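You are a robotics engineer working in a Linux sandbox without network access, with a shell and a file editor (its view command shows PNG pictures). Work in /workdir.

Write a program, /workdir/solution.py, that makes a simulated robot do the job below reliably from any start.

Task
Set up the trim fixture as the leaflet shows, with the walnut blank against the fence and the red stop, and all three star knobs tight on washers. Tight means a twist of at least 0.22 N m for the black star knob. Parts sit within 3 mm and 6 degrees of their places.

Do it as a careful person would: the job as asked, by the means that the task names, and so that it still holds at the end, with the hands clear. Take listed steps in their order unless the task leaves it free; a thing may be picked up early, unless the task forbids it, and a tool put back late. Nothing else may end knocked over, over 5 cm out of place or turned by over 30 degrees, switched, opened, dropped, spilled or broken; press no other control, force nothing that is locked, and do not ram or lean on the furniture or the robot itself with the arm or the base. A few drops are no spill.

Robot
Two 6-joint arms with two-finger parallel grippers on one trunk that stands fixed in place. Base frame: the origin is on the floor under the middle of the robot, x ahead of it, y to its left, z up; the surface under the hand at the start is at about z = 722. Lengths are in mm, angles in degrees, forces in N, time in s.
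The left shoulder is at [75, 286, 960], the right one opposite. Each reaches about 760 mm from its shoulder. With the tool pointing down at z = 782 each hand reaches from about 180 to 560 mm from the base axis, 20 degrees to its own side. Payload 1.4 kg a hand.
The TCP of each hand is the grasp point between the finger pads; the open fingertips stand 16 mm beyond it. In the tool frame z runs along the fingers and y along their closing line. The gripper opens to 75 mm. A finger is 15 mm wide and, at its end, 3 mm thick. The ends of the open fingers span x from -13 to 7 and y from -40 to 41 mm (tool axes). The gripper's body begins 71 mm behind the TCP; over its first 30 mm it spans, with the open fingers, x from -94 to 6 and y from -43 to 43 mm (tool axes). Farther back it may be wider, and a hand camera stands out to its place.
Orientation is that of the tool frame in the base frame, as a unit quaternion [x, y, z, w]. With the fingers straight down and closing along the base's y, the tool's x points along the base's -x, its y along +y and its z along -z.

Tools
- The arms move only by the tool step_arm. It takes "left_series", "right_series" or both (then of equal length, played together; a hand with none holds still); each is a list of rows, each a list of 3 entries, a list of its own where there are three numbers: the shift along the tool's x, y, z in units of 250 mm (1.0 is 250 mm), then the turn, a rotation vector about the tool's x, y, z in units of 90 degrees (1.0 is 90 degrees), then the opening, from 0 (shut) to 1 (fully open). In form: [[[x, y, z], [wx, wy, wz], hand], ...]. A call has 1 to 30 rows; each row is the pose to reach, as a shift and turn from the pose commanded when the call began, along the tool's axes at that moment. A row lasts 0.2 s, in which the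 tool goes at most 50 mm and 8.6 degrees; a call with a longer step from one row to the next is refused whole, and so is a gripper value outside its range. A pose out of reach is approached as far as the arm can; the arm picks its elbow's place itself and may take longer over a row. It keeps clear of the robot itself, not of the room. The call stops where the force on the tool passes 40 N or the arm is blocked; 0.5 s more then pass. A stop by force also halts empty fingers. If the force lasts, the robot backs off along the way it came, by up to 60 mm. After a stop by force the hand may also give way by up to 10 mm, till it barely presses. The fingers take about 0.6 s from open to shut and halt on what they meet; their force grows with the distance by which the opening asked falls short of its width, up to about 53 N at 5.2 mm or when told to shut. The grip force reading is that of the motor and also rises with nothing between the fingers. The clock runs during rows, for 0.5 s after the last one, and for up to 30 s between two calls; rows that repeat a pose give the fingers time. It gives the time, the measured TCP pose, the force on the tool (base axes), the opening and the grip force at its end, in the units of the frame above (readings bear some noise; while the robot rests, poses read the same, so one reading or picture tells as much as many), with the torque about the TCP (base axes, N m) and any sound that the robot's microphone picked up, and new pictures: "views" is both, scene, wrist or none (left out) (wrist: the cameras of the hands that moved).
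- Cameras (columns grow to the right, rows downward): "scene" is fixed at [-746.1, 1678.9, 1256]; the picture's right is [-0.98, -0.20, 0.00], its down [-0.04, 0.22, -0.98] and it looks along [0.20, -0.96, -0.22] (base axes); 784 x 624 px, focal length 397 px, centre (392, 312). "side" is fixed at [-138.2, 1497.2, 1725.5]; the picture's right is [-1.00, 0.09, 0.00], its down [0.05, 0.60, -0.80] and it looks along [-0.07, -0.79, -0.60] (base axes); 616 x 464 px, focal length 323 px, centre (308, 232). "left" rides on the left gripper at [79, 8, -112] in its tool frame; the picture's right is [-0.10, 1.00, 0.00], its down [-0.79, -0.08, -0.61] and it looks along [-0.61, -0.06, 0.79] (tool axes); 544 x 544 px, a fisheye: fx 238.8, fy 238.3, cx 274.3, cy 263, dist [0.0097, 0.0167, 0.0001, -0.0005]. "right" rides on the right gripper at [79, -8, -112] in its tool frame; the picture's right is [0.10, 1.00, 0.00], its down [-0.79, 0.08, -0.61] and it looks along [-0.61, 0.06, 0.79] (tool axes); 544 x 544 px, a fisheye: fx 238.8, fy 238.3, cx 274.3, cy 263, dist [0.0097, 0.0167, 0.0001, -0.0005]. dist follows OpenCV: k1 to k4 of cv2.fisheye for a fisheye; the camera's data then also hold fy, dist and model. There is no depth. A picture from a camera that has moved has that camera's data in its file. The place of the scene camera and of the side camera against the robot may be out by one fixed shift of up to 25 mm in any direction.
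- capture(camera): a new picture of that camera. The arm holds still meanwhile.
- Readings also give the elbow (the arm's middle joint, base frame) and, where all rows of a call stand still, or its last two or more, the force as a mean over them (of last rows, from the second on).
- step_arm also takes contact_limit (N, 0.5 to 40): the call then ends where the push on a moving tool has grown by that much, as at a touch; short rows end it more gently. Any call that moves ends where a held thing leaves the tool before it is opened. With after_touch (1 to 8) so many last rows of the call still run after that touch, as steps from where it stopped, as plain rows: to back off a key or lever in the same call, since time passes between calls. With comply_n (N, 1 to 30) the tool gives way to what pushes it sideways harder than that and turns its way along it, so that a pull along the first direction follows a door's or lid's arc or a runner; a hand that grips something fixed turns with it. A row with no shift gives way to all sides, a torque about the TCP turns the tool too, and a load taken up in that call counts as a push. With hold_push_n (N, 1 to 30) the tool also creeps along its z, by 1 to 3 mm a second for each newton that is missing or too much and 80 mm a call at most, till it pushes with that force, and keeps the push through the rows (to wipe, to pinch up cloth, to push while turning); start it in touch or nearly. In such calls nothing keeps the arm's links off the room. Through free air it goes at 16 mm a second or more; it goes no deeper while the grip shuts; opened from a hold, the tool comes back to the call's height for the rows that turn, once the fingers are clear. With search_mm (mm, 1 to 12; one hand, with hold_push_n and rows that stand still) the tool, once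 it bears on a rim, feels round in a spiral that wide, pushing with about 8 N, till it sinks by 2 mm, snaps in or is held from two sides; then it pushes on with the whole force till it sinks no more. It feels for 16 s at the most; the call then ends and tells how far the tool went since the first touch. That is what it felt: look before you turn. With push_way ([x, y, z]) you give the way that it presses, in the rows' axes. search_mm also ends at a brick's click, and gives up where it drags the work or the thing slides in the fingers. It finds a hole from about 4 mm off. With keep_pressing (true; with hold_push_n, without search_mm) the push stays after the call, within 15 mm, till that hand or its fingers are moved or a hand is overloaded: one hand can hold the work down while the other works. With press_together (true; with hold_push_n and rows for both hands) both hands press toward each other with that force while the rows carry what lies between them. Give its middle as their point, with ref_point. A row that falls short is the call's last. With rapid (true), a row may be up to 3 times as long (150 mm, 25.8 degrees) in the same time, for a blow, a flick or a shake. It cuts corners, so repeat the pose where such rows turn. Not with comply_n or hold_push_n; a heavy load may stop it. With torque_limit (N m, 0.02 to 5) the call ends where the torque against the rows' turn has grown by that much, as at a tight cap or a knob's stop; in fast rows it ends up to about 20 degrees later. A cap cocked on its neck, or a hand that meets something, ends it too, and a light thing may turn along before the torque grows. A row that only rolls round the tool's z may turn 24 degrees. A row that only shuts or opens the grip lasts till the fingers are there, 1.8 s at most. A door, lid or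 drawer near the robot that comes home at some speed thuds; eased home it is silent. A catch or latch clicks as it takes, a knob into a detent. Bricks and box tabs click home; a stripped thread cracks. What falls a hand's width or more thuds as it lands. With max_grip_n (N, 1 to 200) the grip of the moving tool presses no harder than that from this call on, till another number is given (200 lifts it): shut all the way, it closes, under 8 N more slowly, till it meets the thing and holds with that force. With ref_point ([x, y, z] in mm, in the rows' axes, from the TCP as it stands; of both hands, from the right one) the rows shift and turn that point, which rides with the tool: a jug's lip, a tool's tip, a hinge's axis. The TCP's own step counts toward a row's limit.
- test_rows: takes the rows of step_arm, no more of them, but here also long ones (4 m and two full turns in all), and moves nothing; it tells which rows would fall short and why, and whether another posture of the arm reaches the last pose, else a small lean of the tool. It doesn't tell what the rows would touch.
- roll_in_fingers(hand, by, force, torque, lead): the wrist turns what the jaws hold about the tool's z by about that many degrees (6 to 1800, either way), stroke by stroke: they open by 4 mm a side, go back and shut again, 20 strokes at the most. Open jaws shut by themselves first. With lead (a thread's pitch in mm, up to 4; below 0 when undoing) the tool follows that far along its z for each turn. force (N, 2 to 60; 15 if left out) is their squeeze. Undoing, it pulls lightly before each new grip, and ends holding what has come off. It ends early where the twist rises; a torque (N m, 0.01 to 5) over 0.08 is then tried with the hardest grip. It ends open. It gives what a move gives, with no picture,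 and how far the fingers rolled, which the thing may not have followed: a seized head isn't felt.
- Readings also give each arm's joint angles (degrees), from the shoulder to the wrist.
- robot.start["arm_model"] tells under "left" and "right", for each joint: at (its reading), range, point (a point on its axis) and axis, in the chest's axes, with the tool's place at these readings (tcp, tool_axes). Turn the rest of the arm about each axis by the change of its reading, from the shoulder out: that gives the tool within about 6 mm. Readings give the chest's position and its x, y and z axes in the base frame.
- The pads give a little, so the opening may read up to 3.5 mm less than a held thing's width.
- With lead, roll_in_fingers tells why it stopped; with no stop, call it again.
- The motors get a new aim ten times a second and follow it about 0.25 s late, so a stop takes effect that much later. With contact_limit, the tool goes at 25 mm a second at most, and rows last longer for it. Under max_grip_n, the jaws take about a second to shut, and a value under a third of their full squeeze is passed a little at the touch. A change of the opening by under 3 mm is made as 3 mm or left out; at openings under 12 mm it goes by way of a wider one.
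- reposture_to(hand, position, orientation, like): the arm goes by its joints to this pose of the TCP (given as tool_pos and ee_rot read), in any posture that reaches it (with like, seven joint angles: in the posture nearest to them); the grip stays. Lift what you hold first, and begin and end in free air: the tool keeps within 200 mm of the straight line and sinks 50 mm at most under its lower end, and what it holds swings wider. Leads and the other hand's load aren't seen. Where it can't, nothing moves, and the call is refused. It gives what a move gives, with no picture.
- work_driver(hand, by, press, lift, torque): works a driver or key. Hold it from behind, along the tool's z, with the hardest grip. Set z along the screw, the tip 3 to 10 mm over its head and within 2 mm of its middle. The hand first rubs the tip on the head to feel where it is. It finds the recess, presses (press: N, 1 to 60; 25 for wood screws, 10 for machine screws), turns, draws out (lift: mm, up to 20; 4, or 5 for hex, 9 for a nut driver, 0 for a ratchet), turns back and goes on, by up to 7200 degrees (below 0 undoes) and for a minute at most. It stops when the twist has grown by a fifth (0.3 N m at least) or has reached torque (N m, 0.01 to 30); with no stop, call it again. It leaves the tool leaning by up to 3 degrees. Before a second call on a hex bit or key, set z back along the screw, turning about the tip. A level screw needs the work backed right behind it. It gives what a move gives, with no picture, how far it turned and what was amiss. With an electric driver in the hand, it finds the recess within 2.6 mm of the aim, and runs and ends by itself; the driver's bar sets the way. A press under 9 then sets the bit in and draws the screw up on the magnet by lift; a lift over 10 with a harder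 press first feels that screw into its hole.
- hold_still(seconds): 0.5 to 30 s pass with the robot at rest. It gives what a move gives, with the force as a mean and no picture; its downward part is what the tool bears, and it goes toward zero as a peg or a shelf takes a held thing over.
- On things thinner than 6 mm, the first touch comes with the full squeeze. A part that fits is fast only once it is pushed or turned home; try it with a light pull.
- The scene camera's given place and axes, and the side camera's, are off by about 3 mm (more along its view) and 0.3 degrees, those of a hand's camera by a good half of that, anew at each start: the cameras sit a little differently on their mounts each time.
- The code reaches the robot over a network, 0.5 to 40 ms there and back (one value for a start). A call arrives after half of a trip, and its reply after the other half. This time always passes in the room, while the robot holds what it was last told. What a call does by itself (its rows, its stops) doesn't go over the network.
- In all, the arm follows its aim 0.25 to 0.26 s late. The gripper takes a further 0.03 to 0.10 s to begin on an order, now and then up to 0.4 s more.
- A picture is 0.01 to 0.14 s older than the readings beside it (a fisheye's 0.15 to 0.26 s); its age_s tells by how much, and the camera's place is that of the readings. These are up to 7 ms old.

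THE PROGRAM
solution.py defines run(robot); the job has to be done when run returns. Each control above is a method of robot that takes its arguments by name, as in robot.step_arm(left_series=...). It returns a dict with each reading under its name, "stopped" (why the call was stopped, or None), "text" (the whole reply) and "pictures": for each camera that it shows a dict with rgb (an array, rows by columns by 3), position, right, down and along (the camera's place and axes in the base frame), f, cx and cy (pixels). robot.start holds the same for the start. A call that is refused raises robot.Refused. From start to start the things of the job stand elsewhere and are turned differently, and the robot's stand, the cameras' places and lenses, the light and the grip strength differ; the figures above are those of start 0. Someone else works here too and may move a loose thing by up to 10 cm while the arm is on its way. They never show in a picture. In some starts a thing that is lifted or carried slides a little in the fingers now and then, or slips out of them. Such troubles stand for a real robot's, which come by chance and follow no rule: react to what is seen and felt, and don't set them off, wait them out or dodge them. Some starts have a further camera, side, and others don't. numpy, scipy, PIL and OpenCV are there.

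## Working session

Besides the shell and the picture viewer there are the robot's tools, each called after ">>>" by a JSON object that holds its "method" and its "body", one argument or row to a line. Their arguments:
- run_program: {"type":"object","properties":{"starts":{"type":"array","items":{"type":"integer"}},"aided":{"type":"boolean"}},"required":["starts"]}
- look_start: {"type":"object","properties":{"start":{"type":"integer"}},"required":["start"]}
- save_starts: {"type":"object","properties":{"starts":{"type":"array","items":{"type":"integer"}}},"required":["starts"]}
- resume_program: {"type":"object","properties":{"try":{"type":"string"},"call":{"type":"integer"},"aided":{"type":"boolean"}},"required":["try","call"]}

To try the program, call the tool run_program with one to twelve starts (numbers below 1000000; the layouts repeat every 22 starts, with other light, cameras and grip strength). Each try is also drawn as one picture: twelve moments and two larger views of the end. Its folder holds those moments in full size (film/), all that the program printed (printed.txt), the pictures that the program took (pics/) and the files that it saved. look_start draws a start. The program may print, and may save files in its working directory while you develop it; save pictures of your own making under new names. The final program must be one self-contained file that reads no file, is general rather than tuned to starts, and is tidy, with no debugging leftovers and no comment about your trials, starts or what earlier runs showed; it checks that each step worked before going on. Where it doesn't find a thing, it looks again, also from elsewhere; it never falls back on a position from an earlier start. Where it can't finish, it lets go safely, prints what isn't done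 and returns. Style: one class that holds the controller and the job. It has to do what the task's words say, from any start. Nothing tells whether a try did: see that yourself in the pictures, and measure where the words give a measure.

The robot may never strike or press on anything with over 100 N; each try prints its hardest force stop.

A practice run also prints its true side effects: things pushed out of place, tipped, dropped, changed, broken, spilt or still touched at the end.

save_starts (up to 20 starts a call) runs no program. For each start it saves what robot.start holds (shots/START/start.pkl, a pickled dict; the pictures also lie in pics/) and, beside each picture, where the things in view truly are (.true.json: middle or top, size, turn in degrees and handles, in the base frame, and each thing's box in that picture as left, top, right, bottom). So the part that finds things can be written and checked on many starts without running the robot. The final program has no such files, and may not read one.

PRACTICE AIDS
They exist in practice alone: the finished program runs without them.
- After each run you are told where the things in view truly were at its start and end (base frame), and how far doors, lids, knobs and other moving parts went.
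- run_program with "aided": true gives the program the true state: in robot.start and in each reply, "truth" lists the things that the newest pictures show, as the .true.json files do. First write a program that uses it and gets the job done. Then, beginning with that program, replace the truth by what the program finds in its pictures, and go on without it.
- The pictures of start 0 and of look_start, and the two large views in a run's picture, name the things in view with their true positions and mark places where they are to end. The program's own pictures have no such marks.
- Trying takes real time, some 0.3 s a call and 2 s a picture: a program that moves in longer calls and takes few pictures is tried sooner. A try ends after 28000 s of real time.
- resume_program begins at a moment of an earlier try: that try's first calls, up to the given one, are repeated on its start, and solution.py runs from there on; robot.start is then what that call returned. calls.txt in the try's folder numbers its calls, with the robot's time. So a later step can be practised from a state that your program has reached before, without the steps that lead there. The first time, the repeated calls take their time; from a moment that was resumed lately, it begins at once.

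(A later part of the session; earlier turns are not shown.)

```bash
cd /workdir; cat src/50_plan.py src/60_handle.py src/70_job.py src/90_run.py
```

```text
    # Planning

    def relief(self, margin, without=()):
        """A map of the heights on the table, a cell to the millimetre, with everything made wider."""
        ground = np.zeros(2 * RELIEF_MIDDLE, np.float32)
        things = [thing for thing in self.fixed + self.parts if all(thing is not other for other in without)]
        pieces = [carry(thing.pose, piece.corners) for thing in things for piece in thing.shape.pieces]
        for piece in sorted(pieces, key=lambda corners: corners[:, 2].max()):
            outline = cv2.convexHull(np.round(piece[:, :2] + RELIEF_MIDDLE)[:, ::-1].astype(np.int32))
            cv2.fillConvexPoly(ground, outline, float(piece[:, 2].max()))
        behind = ground[RELIEF_MIDDLE[0] + LEAFLET_FOOT:, RELIEF_MIDDLE[1] - 220:RELIEF_MIDDLE[1] + 220]
        np.maximum(behind, np.arange(len(behind))[:, None] * 1.45 + 3, out=behind)
        return cv2.dilate(ground, cv2.getStructuringElement(cv2.MORPH_ELLIPSE, (2 * margin + 1,) * 2))

    @staticmethod
    def height_at(ground, points):
        cells = np.clip(np.round(points[..., :2]).astype(int) + RELIEF_MIDDLE, 0, 2 * RELIEF_MIDDLE - 1)
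        return ground[cells[..., 0], cells[..., 1]]

    def clearance(self, ground, poses, points):
        points = carry(poses, points)
        return (points[..., 2] - self.height_at(ground, points)).min(-1)

    @staticmethod
    def fill(corners, spacing):
        """Points about this far apart between all pairs of corners, and the corners themselves."""
        share = np.linspace(0, 1, 2 + int(np.ptp(corners, axis=0).max() / spacing))[:, None, None, None]
        points = (corners[:, None] * share + corners * (1 - share)).reshape(-1, 3)
        return np.vstack([corners, points[np.unique(points // spacing, axis=0, return_index=True)[1]]])

    def hand_points(self, opening):
        key = int(opening)
        if key not in self.hand_clouds:
            fingers = self.finger_pieces(key)
            self.hand_clouds[key] = np.vstack(
                [self.fill(piece, 6 if piece[:, 2].max() > 0 else 14) for piece in fingers]
                + [self.fill(extruded(*prism), 20) for prism in (HAND[0], CAMERA_BODY)] + [extruded(*HAND[2])])
        return self.hand_clouds[key]

    def held_points(self, arm):
        if not arm.held:
            return np.zeros((0, 3))
        in_hand = np.linalg.inv(self.tool(arm)) @ arm.held.pose
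        return carry(in_hand, np.vstack([self.fill(piece.corners[::1 + len(piece.corners) // 12], 12)
                                         for piece in arm.held.shape.pieces]))

    @staticmethod
    def grips(kind):
        """Ways to hold a part: the tool's pose in the part's frame, the width, and a cost for each."""
        poses, widths, costs = [], [], []
        for yaw, width, point, cost in GRIPS[kind]:
            for x, z, pad_cost in PADS[kind]:
                for side in (0, 180):
                    pitch = np.arange(-180, 180, 5.0)[:, None]
                    rotation = turn((yaw + side) * Z) @ turn(-pitch * Y) @ DOWN
                    poses.append(frame(point - rotation @ (x, 0, z), rotation))
                    widths.append(np.full(len(pitch), width))
                    costs.append(np.full(len(pitch), cost + pad_cost))
        return Record(poses=np.concatenate(poses), widths=np.concatenate(widths), costs=np.concatenate(costs))

    def reach_cost(self, arm, tools, openings, grounds):
        """How awkward each of these tool poses is; infinite where it can't be taken."""
        cost = np.full(len(tools), np.inf)
        wrist = carry(np.linalg.inv(self.stand(arm)) @ tools, (-44, 0, -165)) - arm.points[0]
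        open_to = ((np.abs(tools[:, 2, 1]) < 0.55) & (tools[:, 2, 2] < -0.55) & (np.hypot(*wrist.T[:2]) < 570)
                   & (tools[:, 0, 0] * wrist[:, 0] + tools[:, 1, 0] * wrist[:, 1] < 0.65 * np.hypot(*wrist.T[:2])))
        for opening in np.unique(openings[open_to]):
            chosen = np.flatnonzero(open_to & (openings == opening))
            tight, wide = (self.clearance(ground, tools[chosen], self.hand_points(opening)) for ground in grounds)
            cost[chosen] = np.where(tight > -1, np.clip(2 - tight, 0, 3) / 3 + np.clip(2 - wide, 0, 4) / 4, np.inf)
        chosen = np.flatnonzero(np.isfinite(cost))
        if len(chosen):
            joints, room = self.inverse(arm, tools[chosen])
            lean = np.degrees(np.arccos(-tools[chosen, 2, 2].clip(-1, 1)))
            cost[chosen] += (np.where(room > 2.5, np.clip(14 - room, 0, 14) ** 2 / 70, np.inf) + (lean / 35) ** 2
                             + (joints[:, 5] / 130) ** 2 + np.abs(tools[chosen, 2, 1]) * 6)
        return cost

    def station(self, poses, grips, grounds, extra=0.0, room=JAW_ROOM):
        """A place for a part, in its equal poses, with what each grip of each arm costs there."""
        tools = poses[:, None] @ grips.poses
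        openings = np.broadcast_to(np.minimum(75, grips.widths + 2 * room), tools.shape[:2]).ravel()
        costs = np.array([self.reach_cost(arm, tools.reshape(-1, 4, 4), openings, grounds)
                          .reshape(tools.shape[:2]) + extra for arm in self.arms])
        return Record(poses=poses, choice=costs.argmin(1), cost=costs.min(1))

    def free_spots(self, part, ground):
        """Clear, level places in front of the board, one between the arms and one before each."""
        bases = [carry(self.stand(arm), arm.points[0]) for arm in self.arms]
        grid = np.stack(np.meshgrid(np.arange(-280, -190, 10), np.arange(-450, 451, 10)), -1).reshape(-1, 2)
        ring = np.vstack([circle(radius) for radius in np.linspace(4, min(part.shape.radius + 22, 45), 6)])
        grid = grid[self.height_at(ground, grid[:, None] + ring).max(1) < 1]
        wishes = [bases[0] * share + bases[1] * (1 - share) + (280, 0, 0) for share in (0.5, 0.2, 0.8)]
        return [grid[np.linalg.norm(grid - wish[:2], axis=1).argmin()] for wish in wishes]

    def plan(self, part, goal, resting_places=()):
        """The first carry of the cheapest way to the goal, by way of resting places if need be."""
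        kind, grips = part.kind, self.grips(part.kind)
        grounds = [self.relief(margin, [part]) for margin in (2, 6)]
        equals = frame(rotation=EQUAL_TURNS[kind])
        spins = frame(rotation=turn(np.arange(0, 360, 15)[:, None] * Z))
        finals = goal @ (spins if kind in ROUND else equals)
        low_view = -(finals[:, None] @ grips.poses)[..., 2, :3] @ unit(np.array([79, 0, -120]))
        squint = np.clip(low_view + 0.75, 0, 1) ** 2 * 25
        if kind == 'knob':
            squint = squint + np.where(grips.widths > 37, np.inf, 0)
        stations = [self.station(part.pose @ equals, grips, grounds), self.station(finals, grips, grounds, squint, 3)]
        route = self.cheapest(stations, grips)
        if route.cost > 2 * CARRY_COST + 3:
            upright = part.pose[2, 2] > 0.9 or kind in ('pin', 'washer')
            stations += [self.station(pose @ spins, grips, grounds) for pose in resting_places]
            for spot in self.free_spots(part, grounds[0]):
                for rest in RESTS[kind][:1 if upright else None]:
                    pose = frame((*spot, 0)) @ rest
                    if kind in ROUND and abs(rest[2, 2]) > 0.99:
                        variants = [pose @ spins]
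                    else:
                        variants = frame(pose[:3, 3], spins[::2, :3, :3] @ pose[:3, :3])[:, None] @ equals
                    for poses in variants:
                        if self.clearance(grounds[1], poses[0], self.fill(part.shape.corners[::1 + len(part.shape.corners) // 12], 10)) > -1:
                            stations.append(self.station(poses, grips, grounds, RELAY_COST.get(kind, 0)))
            route = self.cheapest(stations, grips)
        if not np.isfinite(route.cost):
            return None
        start, end = stations[0], stations[route.station]
        return Record(arm=self.arms[route.arm], final=route.station == 1, width=grips.widths[route.grip],
                      cost=route.cost, grip=grips.poses[route.grip],
                      start=start.poses[start.choice[route.arm, route.grip]],
                      end=end.poses[end.choice[route.arm, route.grip]])

    @staticmethod
    def cheapest(stations, grips):
        """The first step from station 0 on the cheapest chain of carries to station 1."""
        costs = np.array([station.cost for station in stations])
        steps = np.array([(costs + cost + grips.costs).min((1, 2)) for cost in costs]) + CARRY_COST
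        to_go = np.where(np.arange(len(stations)) == 1, 0, np.inf)
        for _ in range(4):
            to_go = np.minimum(to_go, (steps + to_go).min(1))
        station = 1 + np.argmin((steps[0] + to_go)[1:])
        first = costs[0] + costs[station] + grips.costs
        arm, grip = np.unravel_index(first.argmin(), first.shape)
        return Record(cost=to_go[0], station=station, arm=arm, grip=grip)

    def viewpoint(self, arm, point, distance, lean=20, swing=0):
        """Joint angles from which the camera sees a point clear of the fingers, leaning about so."""
        away = point - carry(self.stand(arm), arm.points[0])
        leans, swings, stretches = (grid.ravel() for grid in np.meshgrid(
            np.arange(-10, 61, 10), np.arange(-60, 61, 15), (1, 1.25, 1.6, 2.2)))
        bearing = np.degrees(np.arctan2(away[1], away[0]))
        rotations = turn((bearing + swings)[:, None] * Z) @ turn(-leans[:, None] * Y) @ DOWN
        sight = arm.mount[:3, 3] + (distance * stretches)[:, None] * unit(np.array([-0.15, 0, 1]))
        tools = frame(point - (rotations @ sight[..., None])[..., 0], rotations)
        joints, room = self.inverse(arm, tools)
        points = np.vstack([self.hand_points(arm.opening), self.held_points(arm)])
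        possible = (room > 8) & (self.clearance(self.relief(12, [arm.held]), tools, points) > 20)
        cost = ((leans - lean) / 20) ** 2 + ((swings - swing) / 25) ** 2 + (stretches - 1) * 8
        return joints[np.where(possible, cost, np.inf).argmin()] if possible.any() else None

    # Handling

    def park(self, arm):
        """Takes an arm up to its own side, out of the other's way."""
        pose = frame(arm.points[0] * (1, 1, 0) + (260, 130 * arm.side, TABLE_HEIGHT + 250), DOWN)
        goal = self.inverse(arm, self.stand(arm) @ pose)[0]
        if np.abs(goal - arm.joints).max() > 6:
            self.travel(arm, goal)

    def use(self, arm):
        for other in self.arms:
            if other is not arm:
                self.park(other)

    def look_at(self, arm, point, distance=190, lean=20, swing=0):
        joints = self.viewpoint(arm, np.asarray(point, float), distance, lean, swing)
        if joints is None:
            return None
        self.use(arm)
        self.travel(arm, joints)
        return self.look(arm)

    def go_over(self, arm, tool, height):
        """Travels to a place above a tool pose, or as near to that as the arm reaches."""
        self.use(arm)
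        joints = self.inverse(arm, tool)[0]
        above = self.line(arm, raised(tool, height), tool, joints)[-1]
        state = self.state(arm, above)
        above[1] += (tool[2, 3] + height - state.pose[2, 3]) / state.jacobian[2, 1]
        self.travel(arm, above)

    def rise(self, arm, height, speed=15):
        goal = raised(self.tool(arm), height)
        path = self.line(arm, goal)
        state = self.state(arm, path[-1])
        last = path[-1] + np.eye(6)[1] * (goal[2, 3] - state.pose[2, 3]) / state.jacobian[2, 1]
        self.follow(arm, ([*path, last], speed))

    def pick(self, part, carry_plan):
        arm, grip = carry_plan.arm, carry_plan.grip
        part.pose = carry_plan.start
        arm.opening = min(75.0, carry_plan.width + 2 * JAW_ROOM)
        self.go_over(arm, part.pose @ grip, 45)
        view = self.look(arm)
        self.refine(part, [view], spread([1.5, 1.5, 0.3], [0.3, 0.3, 0.01 if part.kind in ROUND[:2] else 2]))
        tool = part.pose @ grip
        self.settle(arm, raised(tool, self.tool(arm)[2, 3] - tool[2, 3]), 2, 6)
        self.slide(arm, raised(tool, 1))
        self.settle(arm, tool, 1.2, 1.2)
        self.grip(arm, 0, GRIP_FORCE)
        view = self.look(arm)
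        tool = self.tool(arm)
        off_centre = carry(np.linalg.inv(tool), carry(part.pose, grip[:3, 3]))[1]
        part.pose = frame(-off_centre * tool[:3, 1]) @ part.pose
        self.refine(part, [view], spread([1.5, 1.5, 0.3], [0.5, 0.5, 0.01 if part.kind in ROUND[:2] else 2]))
        arm.held, arm.grasp = part, np.linalg.inv(self.camera(arm)) @ part.pose
        self.rise(arm, 45)

    def see_held(self, arm, doubt=0.6):
        view = self.look(arm)
        part = arm.held
        fit = self.refine(part, [view], spread([doubt] * 3, [doubt, doubt, 0.01 if part.kind in ROUND[:2] else doubt]))
        arm.grasp = np.linalg.inv(self.camera(arm)) @ part.pose
        return fit

    def tool_for(self, arm, pose):
        """The tool's pose that brings the held part to this one."""
        return pose @ np.linalg.inv(arm.held.pose) @ self.tool(arm)

    def let_go(self, arm, room=4):
        arm.held = None
        self.grip(arm, arm.width + 2 * room + 2, GRIP_FORCE)

    def line_up(self, arm, entry, mouth, gap, shift=(0, 0, 0)):
        """Steers the held part, picture by picture, to where the shoulder alone lowers it into its entry."""
        part = arm.held
        spin = {'fence': 1.8, 'featherboard': 0.9, 'stop': 0.5}.get(part.kind, 0.02)
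        for attempt in range(9):
            self.see_held(arm)
            state, point = self.state(arm), carry(part.pose, mouth)
            fall = np.cross(state.axes[1], point - state.points[1])
            target = carry(entry, mouth) + shift
            height = point[2] - target[2]
            error = np.r_[target + fall / fall[2] * height - point, between(part.pose, entry)[3:]]
            error[2] = gap - height
            self.note('line', attempt, error)
            if np.hypot(*error[:2]) < 0.35 + 0.04 * attempt and abs(error[5]) * spin < 0.35 + 0.04 * attempt \
                    and abs(error[2]) < 2.5 and np.hypot(*error[3:5]) < 1.0:
                break
            goal = frame(point + error[:3] + (fall / fall[2] - Z) * error[2] * (abs(error[2]) > 2), turn(error[3:]))
            if abs(error[2]) <= 2:
                goal[2, 3] = point[2]
            riding = np.linalg.inv(part.pose) @ frame(point)
            for _ in range(3):
                now = part.pose @ riding
                left = between(now, goal)
                if _ and np.hypot(*left[:2]) < 0.4 and abs(left[2]) < 1.5 and abs(left[5]) * spin < 0.4:
                    break
                self.pulse(arm, left, now[:3, 3], spin, 0.4)
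        return height

    def tap(self, arm, depth, wiggle=0.0):
        """Lowers the tool by the shoulder alone, softly, and stirs the wrist while it bears on something."""
        start, lever = arm.joints, -self.state(arm).jacobian[2, 1]
        shoulder = np.eye(6)[1]
        rows = [start + shoulder * (FRICTION[1] + depth / lever * share) for share in (0, 0.3, 0.6, 0.8, 1, 1, 1)]
        if wiggle:
            for index in range(20):
                size = 1 + wiggle * min(index + 1, 14) / 14
                stir = np.r_[0, 0, 0, np.cos(index * 1.1), np.sin(index * 1.1), 0]
                rows.append(rows[6] + stir * FRICTION * size)
            rows.append(rows[6])
        self.play(arm, rows)

    def note(self, *words):
        pass

    # The job

    def calibrate(self):
        views = [self.new_view(arm, self.reply['pictures'][arm.name]) for arm in self.arms]
        board, _ = self.find_board(views)
        for arm in self.arms:
            arm.stand = np.linalg.inv(board)
            self.take_aim(arm, arm.joints)
        views = []
        for arm in self.arms:
            for x, y, distance, lean, swing in ((0, 100, 400, 30, 0), (0, 280, 300, 20, 25), (0, 280, 260, 30, -35),
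                                                (40, 0, 260, 30, 20), (-40, 120, 230, 0, -45)):
                views.append(self.look_at(arm, (x, y * arm.side, BOARD_TOP), distance, lean, swing * arm.side))
        return views


def run(robot):
    TrimFixture(robot).work()
```

```bash
cd /workdir; cat dev/harness.py dev/e1.py dev/off.py build.py; cat runs/013_start7/log.txt; cat runs/013_start9/log.txt
```

```text
import pickle, time, json, glob, os, traceback
np.set_printoptions(suppress=True,linewidth=220,precision=1)
NAMES={'brass dowel pin':'pin','beech fence bar':'fence','red stop block':'stop','walnut edging blank':'blank','yellow featherboard':'featherboard','thick steel washer':'washer','black star knob':'knob'}
class Proxy:
    def __init__(s,r): s._r=r; s.n=0; s.start=r.start; s.Refused=r.Refused; s.truth={}
    def __getattr__(s,k):
        f=getattr(s._r,k)
        def g(**kw):
            s.n+=1; r=f(**kw)
            if isinstance(r,dict) and r.get('truth'): s.truth=r['truth']
            return r
        return g
def _y0(st): return {5:40,13:40,7:90,15:90,9:190,19:190,6:240,17:240}.get(st%22,140)
class Dev(TrimFixture):
    def __init__(s,robot,ckpt=None):
        s.st=int(os.path.basename(os.getcwd()).split('start')[1].split('_')[0]) if 'start' in os.getcwd() else -1
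        s.f=open('log.txt','w',buffering=1); s.vf=open('views.pkl','wb'); s.mf=open('moves.pkl','wb'); s.t0=time.time(); s.nv=0
        if ckpt:
            d=pickle.load(open(ckpt,'rb')); s.__dict__.update(d['state']); s.robot=Proxy(robot); s.robot.n=d['n']; s.reply=robot.start; s.hand_clouds={}
            for t in s.fixed+s.parts: t.shape=SHAPES[t.kind]
        else: super().__init__(Proxy(robot))
    def note(s,*w): print('%d'%s.robot.n,*[np.round(x,2) if isinstance(x,(float,np.floating)) else x for x in w],file=s.f)
    def mark(s,name):
        st={k:v for k,v in s.__dict__.items() if k not in('robot','f','vf','mf','reply','hand_clouds','t0','nv')}
        pickle.dump(dict(state=st,n=s.robot.n),open('ck_%s.pkl'%name,'wb')); s.note('== CKPT',name,'t=%.0f real=%.0f cpu=%.0f'%(s.reply['time'],time.time()-s.t0,time.process_time()))
    def locate(s,view):
        before=view.pose; fit=super().locate(view); view.n=s.nv; s.nv+=1
        s.note('  view',view.n,view.arm.name[0],'%d/%d'%(fit.merit,fit.count) if fit else None,between(before,view.pose))
        a=view.arm
        pickle.dump(dict(n=view.n,call=s.robot.n,arm=a.name,png=cv2.imencode('.png',s.reply['pictures'][a.name]['rgb'])[1],pose=view.pose,before=before,tool=s.tool(a),joints=a.joints,width=a.width,free=np.packbits(view.free),lens=view.lens,focal=view.focal,centre=view.centre,parts=[(t.kind,(view.pose@a.grasp if a.held is t else t.pose),t.placed,a.held is t) for t in s.parts],truth=s.robot.truth),s.vf); s.vf.flush()
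        return fit
    def refine(s,part,views,doubt):
        before=part.pose; fit=super().refine(part,views,doubt)
        s.note('  refine',part.kind,'%d/%d'%(fit.merit,fit.count) if fit else None,between(before,part.pose),'at',part.pose[:3,3]); return fit
    def play(s,arm,rows,views='none',**o):
        q0=arm.joints; super().play(arm,rows,views,**o)
        pickle.dump((_sys._getframe(1).f_code.co_name,arm.name,q0,np.array(rows),arm.joints,arm.held.kind if arm.held else None,arm.force),s.mf); s.mf.flush()
    def true_parts(s):
        th={}
        for f in glob.glob(f'/workdir/shots/{s.st%22}/pics/*.true.json'):
            for t in json.load(open(f))['things']:
                if t['name'] in NAMES: th[(t['name'],tuple(t['centre']))]=t
        s.parts=[s.new_thing(NAMES[t['name']],frame(np.array(t['centre'])-(545,_y0(s.st),722)+(0,0,.5*('washer' in t['name'])),turn(t['yaw']*Z)@turn((t['tilt'] if t['tilt']>20 else 0)*X))) for t in th.values()]
    def told(s,tag=''):
        a=[a for a in s.arms if a.held]
        s.note(tag,*[(x.held.pose[:3,3],between(frame(),x.held.pose)[3:].round(1).tolist() if 0 else x.held.pose[:3,2]*57.3,'F',x.force,'w',x.width) for x in a],[l for l in s.reply['text'].split('\n') if 'sound' in l or 'hear' in l])
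def run(robot):
    c=Dev(robot)
    try:
        c.true_parts(); c.calibrate(); c.mark('cal')
        pin=max([t for t in c.parts if t.kind=='pin'],key=lambda t:t.pose[1,3])
        goal=frame((*PIN_HOLES[1],37))
        p=c.plan(pin,goal); arm=p.arm; c.note('plan',arm.name,p.cost,p.final)
        c.pick(pin,p); c.told('picked'); c.mark('picked')
        entry=raised(p.end,PLATE_TOP-12); mouth=np.array([0,0,-25*p.end[2,2]])
        c.go_over(arm,c.tool_for(arm,entry),22)
        c.see_held(arm); c.slide(arm,c.tool_for(arm,raised(entry,6)))
        for off in (0,1,2,3):
            h=c.line_up(arm,entry,mouth,4,(0,off,0)); q=arm.joints; c.told('hover')
            c.tap(arm,h+6); c.told('tapped %d'%off); c.see_held(arm); c.told('seen')
            if carry(pin.pose,mouth)[2]>PLATE_TOP-2:
                c.tap(arm,6,1.0); c.told('wiggled'); c.see_held(arm); c.told('seen')
            c.rise(arm,PLATE_TOP+6-carry(pin.pose,mouth)[2],5); c.told('up')
    except Exception: c.note(traceback.format_exc()); print(traceback.format_exc()[-600:])
from sol import *
import pickle,json,glob,time
from vis import save
np.set_printoptions(suppress=True,linewidth=200,precision=1)
NAMES={'brass dowel pin':'pin','beech fence bar':'fence','red stop block':'stop','walnut edging blank':'blank','yellow featherboard':'featherboard','thick steel washer':'washer','black star knob':'knob'}
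def y0(st): return {5:40,13:40,7:90,15:90,9:190,19:190,6:240,17:240}.get(st%22,140)
def truths(st):
    th={}
    for f in glob.glob(f'/workdir/shots/{st%22}/pics/*.true.json'):
        for t in json.load(open(f))['things']:
            if t['name'] in NAMES: th[(t['name'],tuple(t['centre']))]=t
    return [Record(kind=NAMES[t['name']],shape=SHAPES[NAMES[t['name']]],tilt=t['tilt'],placed=False,pose=frame(np.array(t['centre'])-(545,y0(st),722),turn(t['yaw']*Z))) for t in th.values()]
def overlay(c,view,things,s=2,mask=True):
    im=cv2.resize(view.image.clip(0,255).astype(np.uint8),None,fx=s,fy=s,interpolation=cv2.INTER_CUBIC)
    eye=view.pose[:3,3]
    for t in things:
        P,W,k=c.edges(t,eye); ok=np.ones(len(P),bool)
        for o in things: ok&=~c.hidden_by(o,eye,P,-0.3)
        for p in (c.project(view,P[ok])+.5)*s-.5:
            if np.abs(p).max()<1e4: cv2.circle(im,tuple(np.round(p*16).astype(int)),8,(255,0,255),-1,cv2.LINE_AA,4)
    if mask:
        cs,_=cv2.findContours(cv2.resize(view.free.astype(np.uint8),None,fx=s,fy=s),cv2.RETR_LIST,cv2.CHAIN_APPROX_NONE); cv2.drawContours(im,cs,-1,(0,255,0),1)
    return im
def start(st): return TrimFixture(Record(start=pickle.load(open(f'/workdir/shots/{st}/start.pkl','rb'))))
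def crop(c,v,at,size,px=250,things=(),allthings=()):
    eye=v.pose[:3,3]; at=np.array(at,float); z=at-eye; D=np.linalg.norm(z); z/=D; x=unit(np.cross(z,Z)); y=np.cross(z,x)
    a=(np.arange(px)-px/2+.5)/px*size
    uv=c.project(v,at+a[None,:,None]*x+a[:,None,None]*y).astype(np.float32)
    im=cv2.remap(v.image.astype(np.float32),uv,None,cv2.INTER_LANCZOS4).clip(0,255).astype(np.uint8)
    for t in things:
        P,W,k=c.edges(t,eye); ok=np.ones(len(P),bool)
        for o in list(things)+list(allthings): ok&=~c.hidden_by(o,eye,P,-0.3)
        d=P[ok]-eye; d=d/(d@z)[:,None]*D
        for p in np.c_[d@x,d@y]/size*px+px/2-.5:
            if np.abs(p).max()<1e4: cv2.circle(im,tuple(np.round(p*16).astype(int)),12,(255,0,255) if t.kind!='stop' else (0,255,255),-1,cv2.LINE_AA,4)
    cv2.putText(im,'%d el%d'%(D,np.degrees(np.arcsin(-z[2]))),(3,12),0,0.42,(0,0,255))
    return im
def allviews():
    V=pickle.load(open('/workdir/dev/views.pkl','rb'))
    for st,v in V: v.image=v.image.astype(np.float32)
    return V
import glob,sys
s=''.join(open(f).read() for f in sorted(glob.glob('/workdir/src/*.py')))
open('/workdir/dev/sol.py','w').write(s)
if len(sys.argv)>1 and sys.argv[1]!='final':
    s+="\n\nimport sys as _sys; _sys.path.insert(0,'/workdir/dev')\n"+open('/workdir/dev/harness.py').read()+open('/workdir/dev/%s.py'%sys.argv[1]).read()
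if len(sys.argv)>1: open('/workdir/solution.py','w').write(s)
compile(s,'solution.py','exec')
7   view 0 l 249/457 [-11.2  62.7   0.7  -0.7  -4.5  -2.3]
9   view 1 l 138/215 [-1.5  2.3 -5.5 -0.4 -0.1  0.2]
11   view 2 l 224/400 [-1.7 -0.9  1.2 -0.2 -0.   0.1]
13   view 3 l 165/404 [-0.7  1.1 -2.8  0.5 -0.  -0.1]
15   view 4 l 175/314 [-0.6  1.7 -0.4 -0.2 -0.1  0.1]
18   view 5 r 227/405 [ 2.5 49.4  2.  -4.9 -1.5  6.9]
20   view 6 r 238/413 [-11.3  -3.2   3.6   1.2   0.8  -0.3]
22   view 7 r 207/458 [-1.1 -1.8 -0.5  0.2 -0.1 -0.1]
24   view 8 r 161/383 [ 1.2 -0.6 -2.8 -0.8  0.1  0.1]
26   view 9 r 152/315 [ 0.4 -1.7  0.6 -0.2 -0.  -0. ]
26 == CKPT cal t=48 real=57 cpu=3
26 plan right 4.37 True
28   view 10 r 250/455 [ 0.8  0.8 -0.   0.2  0.1 -0.2]
28   refine pin 12/25 [-1.1 -0.3 -0.1 -0.  -0.  -0. ] at [ -86.1 -323.3   36.9]
33   view 11 r 233/436 [ 0.3  0.3 -0.8  0.1 -0.  -0. ]
33   refine pin 1/5 [-0.  -0.2 -0.  -0.  -0.   0. ] at [ -86.  -323.9   36.9]
34 picked (array([ -88. , -323.9,   79.4]), array([ 0.3,  0. , 57.3]), 'F', array([-0.1,  0.3, -2. ]), 'w', 8.8) []
34 == CKPT picked t=62 real=75 cpu=3
36   view 12 r 161/418 [-5.4 -2.3 -0.2 -0.1 -0.4  0.1]
36   refine pin 2/16 [ 0.1 -0.2 -0.1 -0.  -0.  -0. ] at [  -1.5 -103.6   60.8]
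38   view 13 r 34/418 [0. 0. 0. 0. 0. 0.]
38   refine pin 3/18 [ 0.  -0.1 -0.   0.  -0.  -0. ] at [  5.6 -98.9  73.4]
38 line 0 [ 13.    2.5 -14.6   0.4   0.   -0.2]
42   view 14 r 85/377 [-1.4 -0.4 -1.5 -0.  -0.   0.2]
42   refine pin 4/13 [ 0.  0. -0.  0. -0. -0.] at [  10.5 -101.5   54. ]
42 line 1 [2.2 1.4 4.8 0.1 0.1 2.1]
46   view 15 r 135/379 [-0.7 -2.   2.5  0.1 -0.  -0. ]
46   refine pin 2/18 [ 0.   0.1  0.1  0.   0.  -0. ] at [ 17.3 -99.3  72. ]
46 line 2 [ -0.1   1.9 -13.3  -1.2   2.1   2.4]
50   view 16 r 158/388 [-1.5 -0.1 -0.9 -0.3  0.2 -0.1]
50   refine pin 3/18 [ 0.  0. -0.  0.  0. -0.] at [   9.5 -102.7   54.7]
50 line 3 [ 3.4  2.7  4.1 -0.   0.1 -1.2]
54   view 17 r 143/377 [ 2.1  0.4  1.4  0.1 -0.1  0. ]
54   refine pin 3/11 [ 0.  0.  0. -0.  0. -0.] at [  10.8 -101.6   52.1]
54 line 4 [ 1.3  1.   6.7 -0.1 -0.1 -0.4]
58   view 18 r 115/371 [-1.   0.6 -1.1 -0.2  0.2  0.1]
58   refine pin 2/10 [ 0.1 -0.   0.  -0.   0.  -0. ] at [ 12.3 -98.7  47.2]
58 line 5 [-1.9 -2.8 11.6 -0.1  0.1 -1.3]
62   view 19 r 132/384 [-0.7 -1.6  1.9  0.  -0.1  0.1]
62   refine pin 3/18 [ 0.1 -0.   0.1 -0.   0.  -0. ] at [ 15.8 -98.9  68. ]
62 line 6 [ 0.6  1.  -9.2 -0.9  1.4  0.2]
66   view 20 r 152/377 [-0.6 -0.6 -0.6 -0.2  0.2 -0.1]
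66   refine pin 2/8 [-0.   0.1  0.  -0.   0.  -0. ] at [  11.1 -100.9   49.3]
66 line 7 [ 0.  -0.2  9.5  0.   0.1 -1.6]
70   view 21 r 143/390 [-1.8 -0.8 -0.3 -0.1  0.1  0. ]
70   refine pin 4/16 [ 0. -0.  0. -0.  0. -0.] at [ 14.1 -98.7  62.7]
70 line 8 [ 0.8 -0.2 -3.9 -0.9  1.2 -1.6]
73 hover (array([ 15.3, -98.2,  63.8]), array([-1.5, -1. , 57.3]), 'F', array([-2.1, -2.1,  0. ]), 'w', 8.8) []
74 tapped 0 (array([  12.3, -100. ,   45.2]), array([-0.4, -0.3, 57.3]), 'F', array([-3.2, -1.1,  0.7]), 'w', 8.8) []
75   view 22 r 97/366 [ 1.2 -0.7  0.3  0.   0.   0.2]
75   refine pin 1/4 [ 0.   0.   0.1 -0.   0.  -0. ] at [  10.7 -102.1   40.6]
75 seen (array([  10.7, -102.1,   40.6]), array([ 0.4,  0.1, 57.3]), 'F', array([3.8, 1.8, 1.5]), 'w', 8.8) []
76 up (array([   9. , -103.1,   67.9]), array([ 0.1, -0.1, 57.3]), 'F', array([1.4, 1.1, 1.4]), 'w', 8.8) []
77   view 23 r 24/400 [0. 0. 0. 0. 0. 0.]
77   refine pin 3/15 [ 0. -0.  0. -0. -0. -0.] at [  13.5 -100.4   75.1]
77 line 0 [  5.    4.7 -16.3  -0.8   1.1  -1.1]
81   view 24 r 154/374 [ 0.7  0.9  0.3 -0.2  0.1 -0.1]
81   refine pin 2/11 [ 0.   0.1  0.1 -0.   0.  -0. ] at [ 13.7 -98.3  53.3]
81 line 1 [-1.4 -1.1  5.5 -0.3  0.5 -1. ]
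85   view 25 r 150/376 [ 0.4  1.2 -0.1 -0.1  0.1 -0.1]
85   refine pin 2/11 [ 0.   0.1  0.1 -0.   0.  -0. ] at [ 12.8 -98.   53.4]
85 line 2 [-0.3 -1.4  5.4 -0.3  0.2 -1.6]
89   view 26 r 145/372 [-1.  -0.4  0.3 -0.   0.1  0.1]
89   refine pin 3/11 [ 0.   0.   0.1 -0.   0.  -0. ] at [ 13.8 -99.3  53.4]
89 line 3 [-1.4 -0.1  5.4 -0.1  0.4  0.9]
93   view 27 r 137/382 [-0.9 -1.4 -1.1 -0.4  0.2  0.1]
93   refine pin 4/15 [ 0.1 -0.   0.1 -0.   0.  -0. ] at [ 16.2 -98.4  62.8]
93 line 4 [-1.3  0.8 -4.  -0.2  1.4  1.9]
97   view 28 r 97/372 [ 2.5  0.7  0.1 -0.1 -0.1  0.1]
97   refine pin 2/7 [ 0.   0.1  0.1 -0.   0.  -0. ] at [ 11.9 -99.3  47.6]
97 line 5 [-1.  -1.  11.2  0.4 -0.6  1.9]
101   view 29 r 157/384 [-2.3 -1.3 -0.8 -0.   0.5 -0.1]
101   refine pin 3/15 [ 0. -0.  0. -0.  0. -0.] at [ 13.4 -98.3  63.8]
101 line 6 [ 2.1  0.6 -5.  -0.7  0.4  2. ]
105   view 30 r 135/375 [-0.5 -0.1  0.9  0.2 -0.2 -0. ]
105   refine pin 1/15 [ 0.1  0.   0.1 -0.   0.  -0. ] at [ 19.5 -96.2  74. ]
105 line 7 [ -2.   -0.1 -15.3  -1.2   2.3  -0.2]
108 Traceback (most recent call last):
  File "solution.py", line 1084, in run
    h=c.line_up(arm,entry,mouth,4,(0,off,0)); q=arm.joints; c.told('hover')
  File "solution.py", line 986, in line_up
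    self.pulse(arm, left, now[:3, 3], spin, 0.4)
    ~~~~~~~~~~^^^^^^^^^^^^^^^^^^^^^^^^^^^^^^^^^^
  File "solution.py", line 437, in pulse
    self.play(arm, [start, kick, kick, start + step])
    ~~~~~~~~~^^^^^^^^^^^^^^^^^^^^^^^^^^^^^^^^^^^^^^^^
  File "solution.py", line 1061, in play
    q0=arm.joints; super().play(arm,rows,views,**o)
                   ~~~~~~~~~~~~^^^^^^^^^^^^^^^^^^^^
  File "solution.py", line 365, in play
    raise RuntimeError(f'the {arm.name} arm was stopped: {reason}')
RuntimeError: the right arm was stopped: stopped in row 4 (right hand): the force on the tool passed its limit at 40 N (the readings are from after the stop); the commanded pose is now the measured one

7   view 0 l 269/476 [-22.8   5.6  -0.2   0.1  -2.7   0.4]
9   view 1 l 149/220 [ 5.1 -1.6 -3.3  0.   0.4  0. ]
11   view 2 l 181/346 [-2.  -0.9  0.1  0.  -0.2  0.1]
13   view 3 l 169/325 [ 0.1 -0.9  0.3  0.3  0.   0. ]
15   view 4 l 191/379 [-1.9  0.5 -0.7 -0.1 -0.3  0.1]
18   view 5 r 258/415 [-15.7   0.3  -0.4   0.8   3.6  -1.7]
20   view 6 r 221/379 [ 1.5 -0.   0.5  0.3  0.1 -0.1]
22   view 7 r 214/390 [1.7 1.1 0.1 0.1 0.3 0. ]
24   view 8 r 201/385 [ 2.9 -0.2 -1.5 -0.3 -0.1  0.1]
26   view 9 r 163/324 [-0.6  0.8  0.9 -0.4  0.   0.1]
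26 == CKPT cal t=50 real=59 cpu=3
26 plan left 6.75 True
29   view 10 l 129/223 [-0.5 -0.2 -0.5  0.2 -0.1 -0.1]
29   refine pin 15/28 [-1.   0.6 -0.1 -0.  -0.   0. ] at [ -86.  -322.4   36.9]
37   view 11 l 113/201 [0.8 0.5 0.3 0.1 0.  0. ]
37   refine pin 2/7 [ 0.2  0.  -0.  -0.  -0.   0. ] at [ -85.3 -321.8   36.9]
38 picked (array([ -87.6, -320.8,   76. ]), array([ 0.5, -0.4, 57.3]), 'F', array([ 0.3, -0.2, -0.8]), 'w', 8.6) []
38 == CKPT picked t=75 real=90 cpu=3
40   view 12 l 183/373 [ 0.3  0.2  0.   0.1 -0.   0.2]
40   refine pin 3/19 [ 0.1 -0.   0.1  0.  -0.   0. ] at [ 14.6 -94.1  84.1]
42   view 13 l 183/400 [-0.3 -0.6 -0.2  0.1 -0.1 -0. ]
42   refine pin 6/19 [ 0.1 -0.1  0.1  0.  -0.   0. ] at [ 10.2 -98.9  60.4]
42 line 0 [ 4.8 -2.  -1.6 -0.  -0.1 -0. ]
46   view 14 l 183/396 [-0.4 -0.7 -0.2 -0.  -0.  -0.1]
46   refine pin 6/19 [ 0.1 -0.   0.1  0.  -0.   0. ] at [  13.2 -101.1   58.5]
46 line 1 [ 1.1  0.5  0.3  0.  -0.1  0.9]
50   view 15 l 184/383 [ 0.2  0.3 -0.1  0.  -0.   0. ]
50   refine pin 6/19 [ 0.1 -0.1  0.1 -0.  -0.   0. ] at [ 14.2 -99.6  58.8]
50 line 2 [ 0.1 -1.  -0.  -0.   0.1 -0.7]
54   view 16 l 181/392 [ 0.   0.2  0.1  0.  -0.   0. ]
54   refine pin 6/18 [ 0.1  0.   0.   0.  -0.   0. ] at [  13.2 -100.3   58.5]
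54 line 3 [ 1.1 -0.3  0.3 -0.1 -0.   0.6]
57   view 17 l 181/388 [ 0.1 -0.1 -0.1 -0.  -0.  -0. ]
57   refine pin 5/18 [ 0.  -0.  -0.1 -0.  -0.   0. ] at [  14.3 -100.8   58.9]
57 line 4 [ 0.   0.3 -0.1  0.1  0.2  0.2]
57 hover (array([  14.3, -100.8,   58.9]), array([-0.2,  0.1, 57.3]), 'F', array([ 1.4, -0.7, -0.5]), 'w', 8.6) []
58 tapped 0 (array([ 11.4, -99.7,  50.8]), array([ 0.6, -0.3, 57.3]), 'F', array([0.2, 0.2, 1.7]), 'w', 8.6) []
59   view 18 l 177/391 [-0. -0. -0. -0. -0.  0.]
59   refine pin 5/12 [ 0.1  0.  -0.  -0.  -0.   0. ] at [ 11.6 -99.7  51.2]
59 seen (array([ 11.6, -99.7,  51.2]), array([ 0.6, -0.2, 57.3]), 'F', array([ 0.8, -0.3,  0.5]), 'w', 8.6) []
60 up (array([  8.6, -98.3,  55.4]), array([ 1.4, -0.5, 57.3]), 'F', array([ 2.5, -1. , -0.3]), 'w', 8.6) []
61   view 19 l 178/404 [-0.  -0.1  0.1  0.  -0.  -0. ]
61   refine pin 5/18 [ 0.  0. -0.  0. -0.  0.] at [  8.7 -98.4  55.2]
61 line 0 [ 5.  -0.9  3.6 -0.6 -1.3  0.2]
64   view 20 l 176/386 [ 0.1 -0.1 -0.  -0.  -0.   0. ]
64   refine pin 5/18 [ 0. -0. -0. -0. -0.  0.] at [ 14.3 -99.7  59.8]
64 line 1 [ 0.4 -0.  -1.   0.1  0.  -1.1]
67   view 21 l 184/386 [-0.3 -0.5  0.   0.1  0.  -0.1]
67   refine pin 5/18 [ 0. -0. -0. -0. -0.  0.] at [  14.4 -100.4   59.9]
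67 line 2 [ 0.3  0.7 -1.1  0.1  0.1 -0. ]
69   view 22 l 180/385 [-0.2 -0.2 -0.1 -0.   0.  -0. ]
69   refine pin 5/18 [ 0. -0. -0. -0. -0.  0.] at [ 14.6 -99.8  59.8]
69 line 3 [ 0.1  0.  -1.  -0.   0.2 -0.4]
69 hover (array([ 14.6, -99.8,  59.8]), array([-0.2, -0. , 57.3]), 'F', array([ 1.4, -0.1,  0.2]), 'w', 8.6) []
70 tapped 1 (array([ 11.9, -99.2,  51.3]), array([ 0.7, -0.3, 57.3]), 'F', array([-2.8, -0.2,  1.4]), 'w', 8.6) []
71   view 23 l 180/389 [ 0.1 -0.3  0.2 -0.  -0.1 -0. ]
71   refine pin 5/12 [ 0.  0. -0. -0. -0.  0.] at [ 12.5 -99.5  52.1]
71 seen (array([ 12.5, -99.5,  52.1]), array([ 0.6, -0.2, 57.3]), 'F', array([-1.7,  0.8, -0.3]), 'w', 8.6) []
72 up (array([  9.5, -98.2,  54.8]), array([ 1.4, -0.5, 57.3]), 'F', array([ 1.5, -0.4, -0.6]), 'w', 8.6) []
73   view 24 l 182/399 [-0.2  0.2 -0.3  0.   0.   0. ]
73   refine pin 6/14 [ 0.1 -0.   0.  -0.   0.   0. ] at [  9.  -98.   54.2]
73 line 0 [ 4.4 -0.2  4.6 -0.6 -1.5 -0.3]
77   view 25 l 171/372 [ 0.3  0.7 -0.1  0.   0.   0. ]
77   refine pin 5/18 [ 0.1 -0.   0.   0.  -0.   0. ] at [ 14.7 -98.   57.9]
77 line 1 [-0.5 -0.5  0.9 -0.2 -0.2 -2.5]
79   view 26 l 174/372 [ 0.2 -0.2 -0.1  0.  -0.   0. ]
79   refine pin 5/18 [ 0. -0.  0.  0.  0.  0.] at [ 14.7 -98.2  57.9]
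79 line 2 [-0.4 -0.3  0.9 -0.1 -0.2 -2.5]
81   view 27 l 179/372 [ 0.  0.  0. -0.  0.  0.]
81   refine pin 5/18 [ 0.1 -0.   0.   0.   0.   0. ] at [ 14.5 -98.5  57.9]
81 line 3 [-0.3 -0.   0.9 -0.1 -0.3 -2.5]
81 hover (array([ 14.5, -98.5,  57.9]), array([ 0.3, -0.1, 57.3]), 'F', array([ 2.7, -0.7, -0.4]), 'w', 8.6) []
82 tapped 2 (array([ 13.1, -98. ,  53.2]), array([ 0.7, -0.3, 57.3]), 'F', array([-1.5,  1.2,  3.3]), 'w', 8.6) []
83   view 28 l 172/379 [-0.1  0.1  0.1  0.  -0.   0. ]
83   refine pin 5/14 [ 0. -0. -0.  0.  0.  0.] at [ 13.4 -98.   54. ]
83 seen (array([ 13.4, -98. ,  54. ]), array([ 0.6, -0.2, 57.3]), 'F', array([ 1.3, -0.5,  2.1]), 'w', 8.6) []
84 wiggled (array([ 15.2, -98.9,  53.2]), array([ 0.3, -0.2, 57.3]), 'F', array([-2.2,  1.7,  2.9]), 'w', 8.6) []
85   view 29 l 171/364 [-0.  -0.   0.2  0.  -0.   0. ]
85   refine pin 5/14 [0.1 0.  0.1 0.  0.  0. ] at [ 15.6 -98.8  54. ]
85 seen (array([ 15.6, -98.8,  54. ]), array([ 0.2, -0.1, 57.3]), 'F', array([ 1.7, -0.5,  1. ]), 'w', 8.6) []
86 up (array([ 12.9, -96.9,  55.4]), array([ 1. , -0.4, 57.3]), 'F', array([ 2.2, -0.7, -0.7]), 'w', 8.6) []
87   view 30 l 177/384 [-0.2 -0.3 -0.2  0.   0.  -0.1]
87   refine pin 6/18 [ 0.1 -0.   0.   0.  -0.   0. ] at [ 12.8 -97.6  55. ]
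87 line 0 [ 0.7  0.3  3.8 -0.5 -1.  -2.5]
91   view 31 l 176/372 [ 0.2  0.4  0.2 -0.   0.   0. ]
91   refine pin 5/17 [ 0.1 -0.   0.1  0.   0.   0. ] at [ 14.  -96.9  57.5]
91 line 1 [ 0.2 -0.5  1.3 -0.1 -0.5 -4.5]
95   view 32 l 172/336 [-0.3 -0.5 -0.1  0.1  0.  -0. ]
95   refine pin 6/17 [ 0.1  0.   0.   0.  -0.   0. ] at [ 15.1 -97.6  57.6]
95 line 2 [-1.   0.1  1.2  0.  -0.1 -6.1]
99   view 33 l 173/337 [ 0.   0.1  0.  -0.  -0.  -0. ]
99   refine pin 6/17 [ 0. -0. -0.  0. -0.  0.] at [ 15.  -97.8  57.6]
99 line 3 [-1.   0.4  1.2  0.1 -0.1 -6.1]
103   view 34 l 170/346 [ 0.2  0.2 -0.1 -0.  -0.   0. ]
103   refine pin 7/17 [ 0. -0. -0.  0. -0.  0.] at [ 14.6 -97.5  57.4]
103 line 4 [-0.6  0.1  1.4 -0.  -0.2 -6.1]
105   view 35 l 171/349 [ 0.1 -0.1 -0.  -0.   0.   0. ]
105   refine pin 7/17 [ 0. -0. -0.  0. -0.  0.] at [ 14.5 -97.5  57.3]
105 line 5 [-0.6  0.1  1.5 -0.1 -0.2 -6.1]
109   view 36 l 172/363 [-0.2 -0.5 -0.1  0.  -0.   0. ]
109   refine pin 6/17 [ 0. -0.  0.  0. -0.  0.] at [ 13.2 -96.1  56.7]
109 line 6 [ 0.8 -1.4  2.1 -0.4 -0.5 -6.5]
113   view 37 l 168/339 [ 0.1  0.4 -0.   0.  -0.   0. ]
113   refine pin 6/17 [ 0.1  0.   0.   0.  -0.   0. ] at [ 14.8 -97.   60.8]
113 line 7 [ 0.4 -0.9 -2.  -0.  -0.1 -6.7]
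117   view 38 l 172/348 [-0.2 -0.6 -0.2  0.   0.  -0. ]
117   refine pin 7/17 [ 0.  0. -0.  0. -0.  0.] at [ 14.7 -98.3  60.8]
117 line 8 [ 0.4  0.4 -2.   0.1 -0.1 -5.7]
117 hover (array([ 14.7, -98.3,  60.8]), array([ 0.1,  0.1, 57.3]), 'F', array([ 1.1, -2.2, -0.2]), 'w', 8.6) []
118 tapped 3 (array([ 12.1, -97.9,  53.1]), array([ 0.8, -0.3, 57.3]), 'F', array([-1.8,  1.3,  3.1]), 'w', 8.6) []
119   view 39 l 173/374 [ 0.3  0.8  0.3  0.  -0.1 -0.1]
119   refine pin 6/13 [ 0.   0.  -0.1  0.  -0.   0. ] at [ 12.6 -97.5  54.1]
119 seen (array([ 12.6, -97.5,  54.1]), array([ 0.7, -0.2, 57.3]), 'F', array([ 0.4, -0.1,  1.9]), 'w', 8.6) []
120 wiggled (array([ 13.4, -97.9,  53.7]), array([ 0.5, -0.2, 57.3]), 'F', array([-2.1,  0.6,  3.2]), 'w', 8.6) []
121   view 40 l 167/367 [ 0.2  0.3 -0.2 -0.   0.   0. ]
121   refine pin 6/13 [ 0. -0. -0. -0.  0.  0.] at [ 13.7 -97.9  54.1]
121 seen (array([ 13.7, -97.9,  54.1]), array([ 0.5, -0.1, 57.3]), 'F', array([ 1.2, -0.2,  2.7]), 'w', 8.6) []
122 up (array([ 10.8, -96.2,  55.2]), array([ 1.3, -0.5, 57.3]), 'F', array([ 1.2, -1.2, -0.8]), 'w', 8.6) []
```

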